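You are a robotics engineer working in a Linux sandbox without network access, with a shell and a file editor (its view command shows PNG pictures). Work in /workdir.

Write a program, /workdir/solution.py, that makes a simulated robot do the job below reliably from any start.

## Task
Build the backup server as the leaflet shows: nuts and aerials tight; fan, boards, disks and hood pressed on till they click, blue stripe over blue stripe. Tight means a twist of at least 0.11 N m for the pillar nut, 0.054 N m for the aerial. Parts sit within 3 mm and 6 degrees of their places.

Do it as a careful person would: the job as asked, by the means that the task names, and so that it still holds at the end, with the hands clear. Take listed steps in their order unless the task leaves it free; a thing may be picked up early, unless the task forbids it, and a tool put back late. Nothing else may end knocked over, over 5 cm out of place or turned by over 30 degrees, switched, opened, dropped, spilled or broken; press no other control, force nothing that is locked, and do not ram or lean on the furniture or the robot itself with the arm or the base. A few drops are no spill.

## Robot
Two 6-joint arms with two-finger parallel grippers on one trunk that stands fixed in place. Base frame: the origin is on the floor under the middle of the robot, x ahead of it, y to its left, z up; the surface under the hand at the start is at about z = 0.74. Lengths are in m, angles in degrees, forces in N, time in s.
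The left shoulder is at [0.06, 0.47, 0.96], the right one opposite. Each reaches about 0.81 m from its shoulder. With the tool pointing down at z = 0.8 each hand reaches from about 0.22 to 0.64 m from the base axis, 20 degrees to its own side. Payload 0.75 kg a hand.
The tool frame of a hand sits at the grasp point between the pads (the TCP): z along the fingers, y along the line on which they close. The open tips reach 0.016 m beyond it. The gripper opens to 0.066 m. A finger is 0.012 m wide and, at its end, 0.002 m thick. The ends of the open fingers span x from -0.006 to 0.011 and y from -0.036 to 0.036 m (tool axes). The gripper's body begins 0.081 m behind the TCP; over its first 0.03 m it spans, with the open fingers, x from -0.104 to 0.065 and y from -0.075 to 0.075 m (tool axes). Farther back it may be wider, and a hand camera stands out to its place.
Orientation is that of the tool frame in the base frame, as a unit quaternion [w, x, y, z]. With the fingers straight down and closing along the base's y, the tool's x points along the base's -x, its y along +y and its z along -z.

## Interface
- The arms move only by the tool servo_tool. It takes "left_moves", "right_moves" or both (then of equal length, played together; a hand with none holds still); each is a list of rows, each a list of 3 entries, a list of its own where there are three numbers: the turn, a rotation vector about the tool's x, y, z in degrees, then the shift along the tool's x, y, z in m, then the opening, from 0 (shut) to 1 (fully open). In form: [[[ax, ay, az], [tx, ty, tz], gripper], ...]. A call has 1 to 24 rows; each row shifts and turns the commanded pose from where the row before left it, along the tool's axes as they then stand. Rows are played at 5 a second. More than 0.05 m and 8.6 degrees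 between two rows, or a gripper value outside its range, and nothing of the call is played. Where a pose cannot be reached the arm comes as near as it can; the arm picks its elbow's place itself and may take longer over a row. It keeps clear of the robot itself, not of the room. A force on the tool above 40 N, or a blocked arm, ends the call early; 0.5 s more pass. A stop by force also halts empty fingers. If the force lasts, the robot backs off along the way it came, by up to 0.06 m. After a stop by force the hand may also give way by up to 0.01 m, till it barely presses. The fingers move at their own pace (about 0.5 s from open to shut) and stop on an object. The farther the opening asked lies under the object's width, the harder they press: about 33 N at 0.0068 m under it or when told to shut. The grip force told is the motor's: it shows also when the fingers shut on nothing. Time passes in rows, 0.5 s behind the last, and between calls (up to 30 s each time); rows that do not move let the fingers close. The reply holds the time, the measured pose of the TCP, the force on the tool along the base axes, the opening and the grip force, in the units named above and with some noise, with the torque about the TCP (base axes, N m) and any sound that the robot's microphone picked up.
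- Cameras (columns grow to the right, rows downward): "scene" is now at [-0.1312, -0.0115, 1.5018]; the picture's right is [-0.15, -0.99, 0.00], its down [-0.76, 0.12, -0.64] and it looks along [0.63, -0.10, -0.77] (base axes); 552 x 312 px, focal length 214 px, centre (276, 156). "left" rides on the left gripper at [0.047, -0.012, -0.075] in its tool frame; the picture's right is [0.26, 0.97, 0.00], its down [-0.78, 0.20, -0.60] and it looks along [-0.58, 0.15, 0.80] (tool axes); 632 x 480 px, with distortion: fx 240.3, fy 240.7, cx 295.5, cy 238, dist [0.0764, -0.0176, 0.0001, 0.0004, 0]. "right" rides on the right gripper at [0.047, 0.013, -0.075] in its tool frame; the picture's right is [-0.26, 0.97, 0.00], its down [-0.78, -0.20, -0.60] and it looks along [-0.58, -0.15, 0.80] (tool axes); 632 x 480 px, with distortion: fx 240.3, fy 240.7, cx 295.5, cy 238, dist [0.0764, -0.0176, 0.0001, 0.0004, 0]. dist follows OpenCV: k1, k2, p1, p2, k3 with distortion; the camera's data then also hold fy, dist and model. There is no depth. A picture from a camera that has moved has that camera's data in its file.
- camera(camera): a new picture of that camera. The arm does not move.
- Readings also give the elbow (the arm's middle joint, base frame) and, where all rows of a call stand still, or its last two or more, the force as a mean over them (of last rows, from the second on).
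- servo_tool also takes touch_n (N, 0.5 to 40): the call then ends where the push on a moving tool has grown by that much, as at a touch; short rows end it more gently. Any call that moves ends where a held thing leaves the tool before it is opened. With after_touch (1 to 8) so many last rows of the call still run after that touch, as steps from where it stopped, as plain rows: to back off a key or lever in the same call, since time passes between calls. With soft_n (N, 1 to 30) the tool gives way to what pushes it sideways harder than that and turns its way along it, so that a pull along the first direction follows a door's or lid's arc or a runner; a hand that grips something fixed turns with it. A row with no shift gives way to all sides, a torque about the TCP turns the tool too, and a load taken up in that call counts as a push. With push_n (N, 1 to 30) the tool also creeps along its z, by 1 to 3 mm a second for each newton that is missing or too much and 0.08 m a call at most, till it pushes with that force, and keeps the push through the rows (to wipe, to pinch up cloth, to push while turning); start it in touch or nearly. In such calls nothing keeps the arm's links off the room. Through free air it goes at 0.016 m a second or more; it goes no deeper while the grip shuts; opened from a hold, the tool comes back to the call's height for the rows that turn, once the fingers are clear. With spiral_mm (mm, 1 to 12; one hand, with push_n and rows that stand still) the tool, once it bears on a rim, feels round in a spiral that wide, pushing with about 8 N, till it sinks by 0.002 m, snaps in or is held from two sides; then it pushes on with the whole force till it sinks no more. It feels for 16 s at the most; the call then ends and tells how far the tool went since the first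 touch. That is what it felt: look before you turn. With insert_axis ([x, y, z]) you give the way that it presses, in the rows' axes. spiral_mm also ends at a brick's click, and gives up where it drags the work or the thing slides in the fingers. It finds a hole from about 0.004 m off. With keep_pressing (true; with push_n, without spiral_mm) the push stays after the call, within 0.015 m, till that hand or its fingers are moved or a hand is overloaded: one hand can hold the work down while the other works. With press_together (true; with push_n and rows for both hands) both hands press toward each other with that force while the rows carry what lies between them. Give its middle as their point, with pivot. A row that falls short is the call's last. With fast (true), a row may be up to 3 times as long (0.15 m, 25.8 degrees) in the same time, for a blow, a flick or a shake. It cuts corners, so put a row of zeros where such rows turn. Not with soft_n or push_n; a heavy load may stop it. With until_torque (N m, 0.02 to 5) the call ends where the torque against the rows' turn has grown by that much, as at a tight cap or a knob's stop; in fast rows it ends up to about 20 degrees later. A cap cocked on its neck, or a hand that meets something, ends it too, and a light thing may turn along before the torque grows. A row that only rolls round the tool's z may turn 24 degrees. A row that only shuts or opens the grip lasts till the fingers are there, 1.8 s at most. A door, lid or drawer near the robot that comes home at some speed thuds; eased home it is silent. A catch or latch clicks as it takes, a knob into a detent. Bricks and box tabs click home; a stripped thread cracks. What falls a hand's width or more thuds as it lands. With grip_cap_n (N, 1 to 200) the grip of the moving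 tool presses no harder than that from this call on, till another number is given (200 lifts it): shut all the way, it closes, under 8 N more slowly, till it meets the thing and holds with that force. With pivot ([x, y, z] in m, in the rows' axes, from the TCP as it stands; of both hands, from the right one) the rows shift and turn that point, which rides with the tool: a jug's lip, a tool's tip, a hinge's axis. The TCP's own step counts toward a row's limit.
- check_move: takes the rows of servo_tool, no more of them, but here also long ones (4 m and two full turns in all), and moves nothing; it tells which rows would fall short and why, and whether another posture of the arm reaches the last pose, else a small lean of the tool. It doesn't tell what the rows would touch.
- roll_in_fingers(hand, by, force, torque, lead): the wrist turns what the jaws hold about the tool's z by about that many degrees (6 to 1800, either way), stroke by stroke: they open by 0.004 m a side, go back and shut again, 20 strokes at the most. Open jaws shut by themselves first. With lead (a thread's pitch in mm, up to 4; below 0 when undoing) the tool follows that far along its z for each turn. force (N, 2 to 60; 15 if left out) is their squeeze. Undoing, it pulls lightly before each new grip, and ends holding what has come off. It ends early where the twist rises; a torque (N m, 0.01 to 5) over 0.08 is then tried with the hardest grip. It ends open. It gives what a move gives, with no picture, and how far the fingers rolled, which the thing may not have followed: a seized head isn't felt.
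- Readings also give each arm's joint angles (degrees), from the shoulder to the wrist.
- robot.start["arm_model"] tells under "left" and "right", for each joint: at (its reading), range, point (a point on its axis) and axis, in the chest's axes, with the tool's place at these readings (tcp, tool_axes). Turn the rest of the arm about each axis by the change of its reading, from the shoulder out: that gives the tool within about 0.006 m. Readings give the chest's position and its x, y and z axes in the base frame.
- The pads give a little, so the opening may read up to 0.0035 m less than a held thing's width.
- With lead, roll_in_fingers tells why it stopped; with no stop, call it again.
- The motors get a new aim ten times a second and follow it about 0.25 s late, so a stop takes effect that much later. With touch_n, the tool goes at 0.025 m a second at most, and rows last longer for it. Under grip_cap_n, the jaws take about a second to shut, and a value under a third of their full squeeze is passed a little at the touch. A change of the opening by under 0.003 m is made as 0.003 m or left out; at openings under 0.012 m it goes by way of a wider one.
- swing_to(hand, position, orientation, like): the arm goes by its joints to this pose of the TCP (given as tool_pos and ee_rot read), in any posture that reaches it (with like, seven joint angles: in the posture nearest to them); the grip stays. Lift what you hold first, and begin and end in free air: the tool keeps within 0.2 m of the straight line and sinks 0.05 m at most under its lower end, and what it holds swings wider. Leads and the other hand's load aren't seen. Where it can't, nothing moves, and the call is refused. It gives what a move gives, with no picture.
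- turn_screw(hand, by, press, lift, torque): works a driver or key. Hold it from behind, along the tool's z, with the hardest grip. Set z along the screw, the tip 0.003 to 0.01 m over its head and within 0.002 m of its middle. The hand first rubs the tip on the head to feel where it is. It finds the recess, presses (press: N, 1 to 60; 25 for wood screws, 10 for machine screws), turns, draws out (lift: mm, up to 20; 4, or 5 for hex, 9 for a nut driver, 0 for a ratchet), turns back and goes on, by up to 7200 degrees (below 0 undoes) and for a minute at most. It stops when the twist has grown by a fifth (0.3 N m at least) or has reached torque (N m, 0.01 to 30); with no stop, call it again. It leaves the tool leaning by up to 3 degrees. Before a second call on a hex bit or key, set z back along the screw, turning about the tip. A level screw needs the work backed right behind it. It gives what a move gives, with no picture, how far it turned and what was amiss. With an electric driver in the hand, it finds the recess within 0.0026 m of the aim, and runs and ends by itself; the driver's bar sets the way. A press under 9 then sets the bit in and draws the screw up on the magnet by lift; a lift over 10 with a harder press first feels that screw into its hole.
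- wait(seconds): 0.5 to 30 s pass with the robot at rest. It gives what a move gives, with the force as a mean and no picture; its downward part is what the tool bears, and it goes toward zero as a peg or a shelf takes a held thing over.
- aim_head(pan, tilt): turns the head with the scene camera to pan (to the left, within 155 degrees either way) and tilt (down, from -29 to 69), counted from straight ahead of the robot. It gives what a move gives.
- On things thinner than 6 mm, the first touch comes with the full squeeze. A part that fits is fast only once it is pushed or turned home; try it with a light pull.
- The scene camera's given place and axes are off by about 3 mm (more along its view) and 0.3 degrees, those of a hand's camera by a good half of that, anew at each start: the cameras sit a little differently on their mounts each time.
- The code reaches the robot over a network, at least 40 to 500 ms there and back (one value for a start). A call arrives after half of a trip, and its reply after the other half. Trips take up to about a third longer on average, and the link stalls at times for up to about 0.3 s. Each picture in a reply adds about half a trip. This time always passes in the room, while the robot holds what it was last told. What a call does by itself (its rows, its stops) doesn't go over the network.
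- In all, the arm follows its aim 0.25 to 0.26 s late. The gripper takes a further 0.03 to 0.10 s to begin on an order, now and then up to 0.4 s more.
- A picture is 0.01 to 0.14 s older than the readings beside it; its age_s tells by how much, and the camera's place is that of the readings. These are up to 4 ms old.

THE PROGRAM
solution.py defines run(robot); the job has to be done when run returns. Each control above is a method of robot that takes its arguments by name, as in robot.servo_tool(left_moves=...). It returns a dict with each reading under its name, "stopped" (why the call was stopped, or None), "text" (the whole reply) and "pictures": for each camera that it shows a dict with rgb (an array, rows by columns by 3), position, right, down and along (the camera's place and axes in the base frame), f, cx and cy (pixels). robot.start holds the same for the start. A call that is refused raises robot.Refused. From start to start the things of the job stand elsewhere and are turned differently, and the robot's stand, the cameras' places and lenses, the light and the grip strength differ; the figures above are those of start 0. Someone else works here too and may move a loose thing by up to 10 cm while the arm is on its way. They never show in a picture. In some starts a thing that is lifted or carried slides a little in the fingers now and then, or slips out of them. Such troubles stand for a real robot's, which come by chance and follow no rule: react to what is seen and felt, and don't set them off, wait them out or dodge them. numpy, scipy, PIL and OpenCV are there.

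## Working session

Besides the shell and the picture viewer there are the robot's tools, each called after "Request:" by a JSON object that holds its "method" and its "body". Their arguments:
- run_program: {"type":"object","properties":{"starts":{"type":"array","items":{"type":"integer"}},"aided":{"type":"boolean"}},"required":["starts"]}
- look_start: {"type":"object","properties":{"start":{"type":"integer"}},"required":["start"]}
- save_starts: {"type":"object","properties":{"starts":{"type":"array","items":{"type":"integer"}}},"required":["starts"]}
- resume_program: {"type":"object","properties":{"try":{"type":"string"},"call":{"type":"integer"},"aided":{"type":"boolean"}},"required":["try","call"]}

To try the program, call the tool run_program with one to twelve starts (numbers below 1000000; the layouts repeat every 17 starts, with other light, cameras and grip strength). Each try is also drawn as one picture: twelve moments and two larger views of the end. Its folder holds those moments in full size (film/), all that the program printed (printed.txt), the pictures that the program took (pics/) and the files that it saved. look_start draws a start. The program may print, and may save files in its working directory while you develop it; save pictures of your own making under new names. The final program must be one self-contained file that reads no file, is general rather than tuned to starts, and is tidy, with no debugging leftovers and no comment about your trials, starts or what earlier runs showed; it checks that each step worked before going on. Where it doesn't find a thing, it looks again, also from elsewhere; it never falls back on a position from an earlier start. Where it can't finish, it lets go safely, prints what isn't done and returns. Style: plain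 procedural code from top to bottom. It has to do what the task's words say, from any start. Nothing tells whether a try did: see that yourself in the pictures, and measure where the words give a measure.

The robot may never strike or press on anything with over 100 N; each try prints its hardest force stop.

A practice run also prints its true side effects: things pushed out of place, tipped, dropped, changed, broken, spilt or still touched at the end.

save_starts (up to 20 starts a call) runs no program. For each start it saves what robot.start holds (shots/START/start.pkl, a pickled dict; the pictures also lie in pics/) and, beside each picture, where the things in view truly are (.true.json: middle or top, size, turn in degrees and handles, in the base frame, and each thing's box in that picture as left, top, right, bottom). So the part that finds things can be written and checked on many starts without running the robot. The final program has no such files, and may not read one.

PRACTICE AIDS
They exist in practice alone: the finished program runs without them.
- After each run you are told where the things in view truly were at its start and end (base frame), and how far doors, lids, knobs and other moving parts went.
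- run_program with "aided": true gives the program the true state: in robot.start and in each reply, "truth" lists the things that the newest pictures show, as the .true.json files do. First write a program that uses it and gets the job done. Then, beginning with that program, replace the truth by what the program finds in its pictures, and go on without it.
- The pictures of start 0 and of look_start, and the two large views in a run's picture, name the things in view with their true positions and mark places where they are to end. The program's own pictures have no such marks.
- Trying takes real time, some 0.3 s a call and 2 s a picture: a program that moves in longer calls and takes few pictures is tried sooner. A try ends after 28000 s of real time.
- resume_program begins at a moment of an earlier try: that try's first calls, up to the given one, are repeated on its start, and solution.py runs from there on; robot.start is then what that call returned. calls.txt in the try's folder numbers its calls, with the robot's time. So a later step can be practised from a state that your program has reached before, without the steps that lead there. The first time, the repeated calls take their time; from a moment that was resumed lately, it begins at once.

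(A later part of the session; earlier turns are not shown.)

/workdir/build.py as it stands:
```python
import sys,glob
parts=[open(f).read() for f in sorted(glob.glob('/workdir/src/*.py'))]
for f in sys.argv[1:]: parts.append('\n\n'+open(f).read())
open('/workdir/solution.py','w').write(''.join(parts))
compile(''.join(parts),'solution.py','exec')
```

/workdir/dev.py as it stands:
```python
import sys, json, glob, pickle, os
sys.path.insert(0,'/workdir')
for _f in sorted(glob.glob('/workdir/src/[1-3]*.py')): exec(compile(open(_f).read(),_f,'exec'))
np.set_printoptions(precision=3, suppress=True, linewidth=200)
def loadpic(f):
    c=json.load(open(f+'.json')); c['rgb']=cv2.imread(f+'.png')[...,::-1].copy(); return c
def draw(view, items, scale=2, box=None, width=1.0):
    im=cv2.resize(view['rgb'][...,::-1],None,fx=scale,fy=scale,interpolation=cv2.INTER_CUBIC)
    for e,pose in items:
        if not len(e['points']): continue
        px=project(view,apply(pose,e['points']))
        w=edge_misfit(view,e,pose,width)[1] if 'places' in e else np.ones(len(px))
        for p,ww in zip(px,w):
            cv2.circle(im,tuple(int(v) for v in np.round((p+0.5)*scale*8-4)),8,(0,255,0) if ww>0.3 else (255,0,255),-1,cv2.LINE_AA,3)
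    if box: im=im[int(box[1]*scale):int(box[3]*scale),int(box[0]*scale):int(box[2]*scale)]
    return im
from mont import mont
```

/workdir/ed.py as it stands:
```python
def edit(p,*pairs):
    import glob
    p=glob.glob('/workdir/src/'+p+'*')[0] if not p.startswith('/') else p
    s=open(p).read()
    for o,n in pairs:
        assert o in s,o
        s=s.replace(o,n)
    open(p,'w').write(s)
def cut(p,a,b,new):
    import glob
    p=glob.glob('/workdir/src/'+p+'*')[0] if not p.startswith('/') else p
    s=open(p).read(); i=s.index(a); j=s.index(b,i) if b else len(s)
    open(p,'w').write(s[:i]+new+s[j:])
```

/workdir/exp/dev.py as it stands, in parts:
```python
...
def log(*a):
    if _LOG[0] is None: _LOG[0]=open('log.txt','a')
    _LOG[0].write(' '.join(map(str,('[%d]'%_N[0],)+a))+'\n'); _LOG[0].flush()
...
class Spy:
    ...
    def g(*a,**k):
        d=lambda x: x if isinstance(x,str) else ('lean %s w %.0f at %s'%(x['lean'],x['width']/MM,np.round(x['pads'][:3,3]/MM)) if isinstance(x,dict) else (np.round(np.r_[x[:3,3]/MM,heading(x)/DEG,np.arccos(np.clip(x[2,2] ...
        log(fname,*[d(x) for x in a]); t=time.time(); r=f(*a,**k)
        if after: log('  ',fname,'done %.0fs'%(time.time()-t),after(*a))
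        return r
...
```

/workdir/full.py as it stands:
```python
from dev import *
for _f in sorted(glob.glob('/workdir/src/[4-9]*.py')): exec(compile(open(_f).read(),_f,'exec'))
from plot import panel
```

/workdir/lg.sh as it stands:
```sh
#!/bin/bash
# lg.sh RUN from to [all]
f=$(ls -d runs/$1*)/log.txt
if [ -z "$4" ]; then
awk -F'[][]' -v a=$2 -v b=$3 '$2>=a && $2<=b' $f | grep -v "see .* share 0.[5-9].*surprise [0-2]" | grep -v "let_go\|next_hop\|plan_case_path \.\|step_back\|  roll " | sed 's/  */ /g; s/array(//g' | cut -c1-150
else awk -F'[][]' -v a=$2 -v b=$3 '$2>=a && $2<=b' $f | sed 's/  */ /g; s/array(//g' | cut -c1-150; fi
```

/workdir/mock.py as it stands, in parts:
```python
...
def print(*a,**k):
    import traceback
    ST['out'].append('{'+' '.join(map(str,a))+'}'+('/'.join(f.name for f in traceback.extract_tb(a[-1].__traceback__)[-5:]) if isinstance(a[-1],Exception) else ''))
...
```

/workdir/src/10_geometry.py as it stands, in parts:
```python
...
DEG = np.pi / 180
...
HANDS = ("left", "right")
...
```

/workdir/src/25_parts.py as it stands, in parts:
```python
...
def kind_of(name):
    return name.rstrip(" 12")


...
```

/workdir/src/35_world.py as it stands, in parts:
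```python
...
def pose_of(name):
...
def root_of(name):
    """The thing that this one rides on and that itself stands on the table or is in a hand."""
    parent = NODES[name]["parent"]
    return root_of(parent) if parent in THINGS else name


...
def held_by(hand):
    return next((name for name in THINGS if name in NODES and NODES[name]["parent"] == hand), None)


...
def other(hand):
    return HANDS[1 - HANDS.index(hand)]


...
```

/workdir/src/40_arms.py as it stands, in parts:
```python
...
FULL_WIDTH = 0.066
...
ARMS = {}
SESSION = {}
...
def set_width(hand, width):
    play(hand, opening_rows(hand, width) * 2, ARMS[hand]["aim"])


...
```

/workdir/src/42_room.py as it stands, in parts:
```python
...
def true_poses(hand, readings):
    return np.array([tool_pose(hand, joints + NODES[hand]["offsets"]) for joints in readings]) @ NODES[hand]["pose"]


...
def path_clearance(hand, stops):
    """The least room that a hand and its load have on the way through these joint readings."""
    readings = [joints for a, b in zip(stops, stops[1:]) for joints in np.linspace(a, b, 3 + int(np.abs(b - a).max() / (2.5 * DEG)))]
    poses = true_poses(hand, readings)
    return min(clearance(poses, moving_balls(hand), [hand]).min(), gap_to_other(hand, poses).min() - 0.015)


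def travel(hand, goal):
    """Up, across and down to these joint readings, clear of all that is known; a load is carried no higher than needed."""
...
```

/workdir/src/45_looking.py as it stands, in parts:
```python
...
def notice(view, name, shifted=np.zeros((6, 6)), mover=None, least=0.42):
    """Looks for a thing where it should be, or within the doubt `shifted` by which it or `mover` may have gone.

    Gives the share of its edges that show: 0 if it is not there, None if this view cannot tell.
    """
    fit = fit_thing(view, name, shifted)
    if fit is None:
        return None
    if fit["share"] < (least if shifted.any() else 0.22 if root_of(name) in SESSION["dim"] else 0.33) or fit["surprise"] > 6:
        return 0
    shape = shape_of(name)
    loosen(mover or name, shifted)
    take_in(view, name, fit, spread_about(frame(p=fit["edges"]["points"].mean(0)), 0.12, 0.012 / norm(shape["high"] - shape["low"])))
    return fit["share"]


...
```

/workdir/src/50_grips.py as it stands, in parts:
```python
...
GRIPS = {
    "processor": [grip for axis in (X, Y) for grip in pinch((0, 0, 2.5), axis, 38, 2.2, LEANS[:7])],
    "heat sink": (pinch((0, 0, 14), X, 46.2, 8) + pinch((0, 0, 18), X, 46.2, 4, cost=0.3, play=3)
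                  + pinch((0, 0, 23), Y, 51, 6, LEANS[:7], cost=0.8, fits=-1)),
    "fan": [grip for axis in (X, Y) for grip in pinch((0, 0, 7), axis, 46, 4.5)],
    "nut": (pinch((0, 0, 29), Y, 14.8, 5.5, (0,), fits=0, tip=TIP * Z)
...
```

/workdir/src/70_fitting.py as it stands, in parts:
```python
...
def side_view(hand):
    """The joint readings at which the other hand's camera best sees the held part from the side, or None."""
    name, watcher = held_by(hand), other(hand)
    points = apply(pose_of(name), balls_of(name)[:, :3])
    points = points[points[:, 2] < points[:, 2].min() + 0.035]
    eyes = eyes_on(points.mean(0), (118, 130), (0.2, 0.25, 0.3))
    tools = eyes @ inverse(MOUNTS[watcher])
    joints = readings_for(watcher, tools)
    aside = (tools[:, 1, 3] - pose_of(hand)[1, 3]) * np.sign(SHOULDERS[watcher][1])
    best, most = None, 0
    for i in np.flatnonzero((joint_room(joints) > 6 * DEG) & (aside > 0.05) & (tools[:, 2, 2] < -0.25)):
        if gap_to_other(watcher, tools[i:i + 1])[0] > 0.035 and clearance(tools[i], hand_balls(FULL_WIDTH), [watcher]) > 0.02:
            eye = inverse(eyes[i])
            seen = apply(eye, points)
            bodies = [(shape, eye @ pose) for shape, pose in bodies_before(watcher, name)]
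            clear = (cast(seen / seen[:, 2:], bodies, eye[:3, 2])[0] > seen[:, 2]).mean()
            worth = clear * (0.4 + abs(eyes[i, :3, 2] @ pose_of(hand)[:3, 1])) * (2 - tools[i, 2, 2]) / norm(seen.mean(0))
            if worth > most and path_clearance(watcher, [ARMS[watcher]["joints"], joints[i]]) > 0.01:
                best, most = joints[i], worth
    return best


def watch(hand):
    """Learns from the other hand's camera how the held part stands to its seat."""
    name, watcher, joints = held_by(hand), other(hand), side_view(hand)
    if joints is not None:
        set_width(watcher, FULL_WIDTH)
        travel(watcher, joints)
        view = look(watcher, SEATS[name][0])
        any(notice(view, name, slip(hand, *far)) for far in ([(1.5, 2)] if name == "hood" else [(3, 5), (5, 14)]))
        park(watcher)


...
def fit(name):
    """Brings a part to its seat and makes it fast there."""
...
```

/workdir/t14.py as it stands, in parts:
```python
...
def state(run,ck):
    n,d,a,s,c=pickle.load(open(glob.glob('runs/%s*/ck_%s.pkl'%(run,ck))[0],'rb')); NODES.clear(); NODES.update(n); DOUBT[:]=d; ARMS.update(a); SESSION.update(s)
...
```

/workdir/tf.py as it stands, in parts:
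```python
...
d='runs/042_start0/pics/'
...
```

```bash
cd /workdir; cat > sh1.py <<'EOF'
import glob,re,sys,collections
import numpy as np
D=collections.defaultdict(list); low=[]
for f in sorted(glob.glob('runs/06[0-9]*/log.txt')+glob.glob('runs/07*/log.txt')):
    stage='start'; seen=set(); L=open(f).read().split('\n')
    for i,l in enumerate(L):
        m=re.match(r'\[(\d+)\] BUILT (.*?) True',l)
        if m: stage=m.group(2)
        m=re.match(r'\[(\d+)\]\s+see (.*?) (True|False) share ([\d.]+) n (\d+) surprise ([\d.]+)',l)
        if m and (m.group(1),m.group(2)) not in seen:
            seen.add((m.group(1),m.group(2)))
            nm=m.group(2).rstrip(' 12')
            D[(nm,stage if nm=='case' else '')].append(float(m.group(4)))
            if nm in sys.argv[1:] and m.group(3)=='False':
                nxt=[x for x in L[i+1:i+6] if x.startswith('[%s]'%m.group(1))]
                low.append((f.split('/')[1],m.group(1),stage,m.group(4),m.group(6),[re.sub(r'\s+',' ',x)[6:50] for x in nxt][-1:]))
for k,v in D.items(): print(k,len(v),np.round(np.percentile(v,[0,1,5,25,50]),2))
for x in low: print(*x)
EOF
python3 sh1.py case
```

```text
('heat sink', '') 602 [0.   0.21 0.5  0.6  0.68]
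('nut', '') 1199 [0.03 0.24 0.34 0.51 0.61]
('case', 'start') 792 [0.15 0.46 0.49 0.56 0.64]
('peg holder', '') 266 [0.39 0.47 0.53 0.62 0.67]
('processor', '') 396 [0.33 0.37 0.48 0.62 0.7 ]
('case', 'processor') 153 [0.47 0.48 0.53 0.63 0.68]
('case', 'heat sink') 436 [0.32 0.36 0.51 0.55 0.64]
('case', 'nut 1') 410 [0.41 0.52 0.57 0.64 0.69]
('fan', '') 419 [0.   0.22 0.29 0.5  0.63]
('case', 'nut 2') 141 [0.51 0.53 0.61 0.67 0.71]
('card holder', '') 428 [0.34 0.37 0.42 0.63 0.72]
('wireless card', '') 91 [0.37 0.38 0.38 0.44 0.49]
('case', 'fan') 145 [0.08 0.48 0.55 0.73 0.76]
('memory', '') 199 [0.18 0.18 0.21 0.58 0.62]
('case', 'wireless card') 147 [0.37 0.45 0.6  0.66 0.71]
('case', 'memory 1') 185 [0.05 0.36 0.37 0.52 0.6 ]
('disk', '') 178 [0.25 0.29 0.37 0.4  0.45]
('case', 'memory 2') 137 [0.48 0.51 0.53 0.57 0.59]
('case', 'disk 1') 177 [0.04 0.12 0.34 0.5  0.57]
('hood', '') 934 [0.14 0.36 0.52 0.63 0.72]
('case', 'disk 2') 55 [0.36 0.38 0.43 0.48 0.67]
('aerial', '') 553 [0.03 0.3  0.43 0.54 0.62]
060_start134 640 fan 0.08 2.2 ['CHECKPOINT setback2 call 640']
060_start136 579 fan 0.67 6.2 ['next_hop done 0s ']
060_start139 398 nut 1 0.69 6.5 ['held nut 2 [-0.6 -0. 0.1 0. 1.3 -0. ] true [']
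063_start145 613 memory 1 0.05 0.6 ['held memory 2 [ 0.3 0. 10.3 0. -0.2 0. ] tru']
063_start146 204 heat sink 0.32 0.4 ['CHECKPOINT setback3 call 204']
067_start156 141 start 0.15 4.0 ['draw_case .']
067_start164 777 disk 1 0.14 1.6 ['CHECKPOINT setback6 call 777']
067_start166 325 nut 1 0.67 6.4 ['held nut 2 [-1.1 -0. 4.3 0.1 4.3 -0. ] true ']
068_start175 657 disk 1 0.32 0.6 ['CHECKPOINT setback2 call 657']
068_start175 710 disk 1 0.04 1.4 ['CHECKPOINT setback3 call 710']
068_start175 715 disk 1 0.04 1.6 ['CHECKPOINT setback4 call 715']
068_start175 755 disk 1 0.33 0.3 ['CHECKPOINT setback5 call 755']
```

```bash
cd /workdir; cat > /tmp/e1.py <<'EOF'
from ed import *
edit('45', ('''    if fit["share"] < (least if shifted.any() else 0.22 if root_of(name) in SESSION["dim"] else 0.33) or fit["surprise"] > 6:
''','''    enough = 0.22 if root_of(name) in SESSION["dim"] else 0.25 if name == "case" else 0.33
    if fit["share"] < (least if shifted.any() else enough) or fit["surprise"] > 6:
'''))
EOF
PYTHONPATH=. python3 /tmp/e1.py; ./lg.sh 068_start176 605 720 | grep -v "see\|push to" | head -50; cat t14.py
```

```text
[615] pick done 13s ('F [ 1.3 -0.3 6.1] T [ 0.22 0.03 -0.06] w 15.6 sq 33', [-0.5, 0. , 0.3, -0. , 0. , -0. ]))
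[617] held hood [-1.2 -0.1 0.2 0.2 0. -0.1] true [0.438, -0.192, 0.82] yaw 7.0 tilt 0 est-true [-2. -6. 0.]
[617] line_up right [ 0 0 10 0 0] 0.013900000000000001 False
[621] held hood [-1.1 -0.2 0.3 0.1 0.1 -0. ] true [0.344, 0.044, 0.842] yaw -99.0 tilt 1 est-true [ 1. -4. -1.]
[622] PRINT Setback with the hood: there is no free way for the left hand
[622] CHECKPOINT setback1 call 622
[623] plan_case_path done 7s 
[623] draw_case .
[623] PRINT Setback with the hood: the case is out of reach
[623] CHECKPOINT setback2 call 623
[623] line_up right [ 0 0 10 0 0] 0.013900000000000001 True
[626] held hood [-1.1 -0.2 0.3 0. 0.1 0. ] true [0.345, 0.044, 0.845] yaw -99.0 tilt 0 est-true [ 1. -3. -1.]
[632] WATCH hood [ 0.2 0. 41.8 -0.1 0.1 -0.2] -> [ 0.1 -0.5 45.1 0.2 0.2 -0.1]
[634] held hood [-1.2 -0.2 0.3 -0. 0.2 0.1] true [0.344, 0.044, 0.819] yaw -99.0 tilt 0 est-true [ 2. -4. -0.]
[637] line_up done 19s [-1.2 -0.2 0.3 -0. 0.2 0.1]
[646] <servo_tool> None ['heard: snap']
[650] BUILT hood True calls 47 real 73 true [0.345, 0.045, 0.802] yaw -99.0 tilt 0 est-true [ 2. -4. 0.]
[650] CHECKPOINT done hood call 650
[650] pick right aerial 1 [ 215 -158 754 -169 0] lean -30 w 14 at [ 0. 0. 14.]
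[660] pick done 9s ('F [0.3 0.2 1. ] T [-0.04 0.03 -0.03] w 12.6 sq 33', [ 0.8, 0. , -0.8, -0. , 0.2, -0. ]))
[662] held aerial 1 [ 0.2 -0. -2.1 -0.2 -0.2 0.1] true [0.216, -0.156, 0.827] yaw -93.0 tilt 0 est-true [-1. -3. 1.]
[662] line_up right [-75 52 89 180 0] 0.011800000000000001 False
[666] held aerial 1 [ 0.3 -0. -2.2 -0.3 -0.2 0.2] true [0.41, 0.111, 0.923] yaw 156.0 tilt 1 est-true [ 3. -5. 1.]
[668] held aerial 1 [ 0.3 -0. -2.2 -0.3 -0.1 0.2] true [0.409, 0.112, 0.897] yaw 156.0 tilt 0 est-true [ 3. -5. 0.]
[669] line_up done 10s [ 0.3 -0. -2.2 -0.3 -0.1 0.2]
[685] start_thread right [-75 52 90 180 0]
[689] start_thread done 4s F [ 3.7 5.2 -1.4] T [ 0.06 -0.04 0.09] w 27.6 sq 0
[689] pick left aerial 1 [ 410 106 841 -100 0] lean 0 w 14 at [ 0. 0. 16.]
[701] pick done 11s ('F [ 0.9 -0.9 6.2] T [0.02 0.06 0.04] w 12.5 sq 32', [-0.7, -0. , 0.3, -0. , 0. , -0. ]))
[702] take_again left aerial 1
[707] take_again done 5s ('F [ 2.1 -3.4 1.1] T [0.11 0.07 0.03] w 13.0 sq 33', [ 0.9, 0.3, 25.1]), 'true [0.408, 0.111, 0.885] yaw 156.0 tilt 0 est-tr
[711] take_again left aerial 1
[716] take_again done 5s ('F [ 2.2 -1.9 0.3] T [ 0.05 0.08 -0.05] w 12.6 sq 33', [ 1.2, -0.3, 26.5]), 'true [0.407, 0.112, 0.884] yaw -134.0 tilt 0 es
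[720] take_again left aerial 1
exec(open('full.py').read())
import pickle
def state(run,ck):
    n,d,a,s,c=pickle.load(open(glob.glob('runs/%s*/ck_%s.pkl'%(run,ck))[0],'rb')); NODES.clear(); NODES.update(n); DOUBT[:]=d; ARMS.update(a); SESSION.update(s)
def moves(run):
    f=open(glob.glob('runs/%s*/moves.pkl'%run)[0],'rb'); M=[]
    while True:
        try: M.append(pickle.load(f))
        except EOFError: return M
```

```bash
cd /workdir; cat > /tmp/q.py <<'EOF'
exec(open('t14.py').read())
state('068_start176','setback1')
SESSION.setdefault('fast',set()); SESSION.setdefault('fell',{})
np.set_printoptions(precision=3,suppress=True)
for h in HANDS:
    if held_by(h): ARMS[h]['grip']=next(g for g in GRIPS[kind_of(held_by(h))] if np.allclose(g['pose'],ARMS[h]['grip']['pose']))
    print(h,pose_of(h)[:3,3],ARMS[h]['joints']/DEG,ARMS[h]['width'])
j=side_view('right'); print(j/DEG if j is not None else None)
print(true_poses('left',[j])[0][:3,3])
print(path_clearance('left',[ARMS['left']['joints'],j]), path_clearance('left',[j,j]), path_clearance('left',[ARMS['left']['joints']]*2))
def move(h,stops,*a): print('move',[s/DEG for s in stops])
def aim_anew(*a): pass
travel('left',j)
EOF
python3 /tmp/q.py; ls runs/068_start176/solution* 2>/dev/null; ls runs/068_start176 | head -30
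```

```text
left [0.286 0.471 1.041] [  0.595 -26.59  119.475   0.096  87.076  -0.   ] 0.0658
right [0.345 0.042 0.895] [ 60.016  47.603  46.81    4.805  76.409 -22.8  ] 0.0156
[-81.964   3.098 114.725  37.248  54.605 -68.438]
[0.204 0.094 0.95 ]
0.018396589992086092 0.03 0.03
move [array([-81.964,   1.161, 112.214,  35.495,  58.187, -65.271]), array([-81.964,   3.098, 114.725,  37.248,  54.605, -68.438])]
runs/068_start176/solution.py
calls.txt
ck_done_aerial_1.pkl
ck_done_aerial_2.pkl
ck_done_disk_1.pkl
ck_done_disk_2.pkl
ck_done_fan.pkl
ck_done_heat_sink.pkl
ck_done_hood.pkl
ck_done_memory_1.pkl
ck_done_memory_2.pkl
ck_done_nut_1.pkl
ck_done_nut_2.pkl
ck_done_processor.pkl
ck_done_wireless_card.pkl
ck_setback1.pkl
ck_setback2.pkl
ck_survey.pkl
film
film.png
log.txt
moves.pkl
pics
printed.txt
see_0036.jpg
see_0038.jpg
see_0042.jpg
see_0046.jpg
see_0052.jpg
see_0057.jpg
see_0059.jpg
```

```bash
cd /workdir; grep -n "def travel" -A18 runs/068_start176/solution.py | head -30; grep -n "if worth > most" runs/068_start176/solution.py; sed -n '618,626p' runs/068_start176/calls.txt
```

```text
1086:def travel(hand, goal):
1087-    """Up, across and down to these joint readings, clear of all that is known; a load is carried no higher than needed."""
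1088-    start, balls = ARMS[hand]["joints"], moving_balls(hand)
1089-    ends = true_poses(hand, [start, goal])
1090-    lows = [(apply(pose, balls[:, :3])[:, 2] - balls[:, 3]).min() - TABLE_Z for pose in ends]
1091-    legs = [[start, goal]] if norm(ends[0, :3, 3] - ends[1, :3, 3]) < 0.06 and np.abs(goal - start).max() < 0.5 else []
1092-    legs += [[raised(hand, end, height - low) if low < height - 0.01 else end for end, low in zip((start, goal), lows)]
1093-             for height in ((0.035, 0.06, 0.09) if held_by(hand) else ()) + (0.13, 0.17, 0.21, 0.25, 0)]
1094-    at_ends = min(path_clearance(hand, [end, end]) for end in (start, goal))
1095-    wanted = min(at_ends - 0.2 * abs(at_ends) - 1 * MM, 0.02)
1096-    rooms = np.minimum([path_clearance(hand, [start] + leg + [goal]) for leg in legs], wanted)
1097-    if rooms.max() < min(wanted, 0):
1098-        raise OutOfReach("there is no free way for the " + hand + " hand")
1099-    best = np.argmax((rooms >= min(wanted, 0)) + rooms + 0.2 * np.minimum([path_clearance(hand, leg) for leg in legs], 0.015))
1100-    move(hand, [stop for stop in legs[best] if stop is not start and stop is not goal] + [goal])
1101-    aim_anew(hand, ARMS[hand]["aim"])
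1102-
1103-
1104-def rise(hand, height):
2370:            if worth > most and path_clearance(watcher, [ARMS[watcher]["joints"], joints[i]]) > 0.01:
618 1094.4 s servo_tool
619 1097.9 s servo_tool
620 1098.8 s swing_to
621 1099.0 s camera
622 1101.0 s servo_tool
623 1103.5 s servo_tool
624 1110.8 s servo_tool
625 1111.7 s swing_to
626 1111.9 s camera
```

```bash
cd /workdir; cat > /tmp/e1.py <<'EOF'
from ed import *
edit('70', ('''    name, watcher, joints = held_by(hand), other(hand), side_view(hand)
    if joints is not None:
        set_width(watcher, FULL_WIDTH)
''','''    name, watcher = held_by(hand), other(hand)
    set_width(watcher, FULL_WIDTH)
    joints = side_view(hand)
    if joints is not None:
'''))
EOF
PYTHONPATH=. python3 /tmp/e1.py; ./lg.sh 067_start157 115 230 | grep -v "push to" | head -50; cat /tmp/a.txt | cut -c1-4 | sort | uniq -c
```

```text
[115] line_up done 9s [ 0.3 0.1 -0.4 -0. -1.3 -0.1]
[121] BUILT processor True calls 90 real 144 true [0.409, 0.115, 0.76] yaw 82.0 tilt 0 est-true [ 1. 3. -0.]
[121] CHECKPOINT done processor call 121
[121] pick left heat sink [319 390 740 0 0] lean 0 w 46 at [ 0. 0. 14.]
[131] pick done 9s ('F [0.2 0.3 7.5] T [-0.11 0.05 -0.07] w 45.1 sq 33', [ 0.3, -0. , -0.7, -0. , 0.3, -0. ]))
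[132] <servo_tool> stopped in row 8 (left hand): the held thing left the tool; the commanded pose is now the measured one ['stopped in row 8 (left han
[133] lose heat sink
[133] PRINT Setback with the heat sink: the heat sink is not where it was
[133] CHECKPOINT setback1 call 133
[162] find_small heat sink .
[162] find_small done 2s (None, [315., 390., 740.]), np.float64(1.0), 'true [0.315, 0.388, 0.753] yaw 0.0 tilt 0 est-true [-0. 2. -0.]')
[162] pick left heat sink [ 315 390 740 -179 0] lean 0 w 46 at [ 0. 0. 14.]
[172] pick done 8s ('F [ 0.3 -1.2 -0.2] T [ 0.05 -0.04 0.02] w 45.1 sq 32', [ 0.5, -0. , 0.7, 0. , 0.1, 0. ]))
[173] <servo_tool> stopped in row 8 (left hand): the held thing left the tool; the commanded pose is now the measured one ['stopped in row 8 (left han
[174] lose heat sink
[174] PRINT Setback with the heat sink: the heat sink is not where it was
[174] CHECKPOINT setback2 call 174
[203] find_small heat sink .
[203] find_small done 6s (None, [317., 388., 740.]), np.float64(1.0), 'true [0.316, 0.386, 0.753] yaw 0.0 tilt 0 est-true [ 1. 2. -0.]')
[203] pick left heat sink [ 317 388 740 -180 0] lean 0 w 46 at [ 0. 0. 14.]
[213] pick done 10s ('F [-1.9 1.1 3.6] T [0.24 0.05 0.03] w 45.1 sq 33', [ 0.2, -0. , -0.1, -0. , -0. , -0. ]))
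[215] held heat sink [-0.5 0. -0.3 -0.1 -0.1 -0.1] true [0.315, 0.384, 0.782] yaw 0.0 tilt 0 est-true [-0. 2. 0.]
[215] line_up left [-33 0 22 0 0] 0.014 False
[219] held heat sink [-0.4 0. -0.3 -0.1 -0.2 -0.2] true [0.407, 0.116, 0.818] yaw -98.0 tilt 0 est-true [ 2. 2. -1.]
[221] held heat sink [-0.3 0. -0.4 -0.1 -0.3 -0.2] true [0.408, 0.116, 0.793] yaw -98.0 tilt 0 est-true [ 2. 3. -0.]
[222] line_up done 9s [-0.3 0. -0.4 -0.1 -0.3 -0.2]
[229] BUILT heat sink True calls 108 real 106 true [0.408, 0.116, 0.775] yaw -98.0 tilt 0 est-true [3. 3. 0.]
[229] CHECKPOINT done heat sink call 229
[229] pick right nut 1 [ 310 -188 744 -170 82] lean -52 w 15 at [ 0. 0. 28.]
    152 ok  
```

```bash
cd /workdir; pkill -f mock2.py; python3 build.py exp/dev.py exp/fitlog.py; WATCH=1 timeout 300 python3 mock.py 3 5 2>&1 | cut -c1-400
```

```text
3 heat:l0 v fan:r0 v nut :l-67 v case:l0@-79 ->0.53,0.06,23 case:l-24@45 ->0.35,0.09,93 proc:l-8 heat:l0 nut :l0 nut :r-82 v nut :r-44 v nut :r0 fan:r-8 cards hood:r-24 aeri:r0 aeri:r-30 aeri:l0 OK | calls 1063 rows 5917 est 2034s cpu 76
5 fan:l0 v case:r32@45 ->0.58,-0.02,-69 case:r40@13 ->0.57,0.01,-23 case:l-16@-79 ->0.42,0.05,5 proc:r16 heat:l-8 nut :r-67 v nut :r0 nut :r-44 v nut :l0 fan:l0 wire:l0 memo:l0 memo:l0 disk:l-8 disk:l-8 hood:r-32 aeri:r-20 aeri:l0 aeri:r-50 aeri:l0 OK | calls 1043 rows 5655 est 1965s cpu 67
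```

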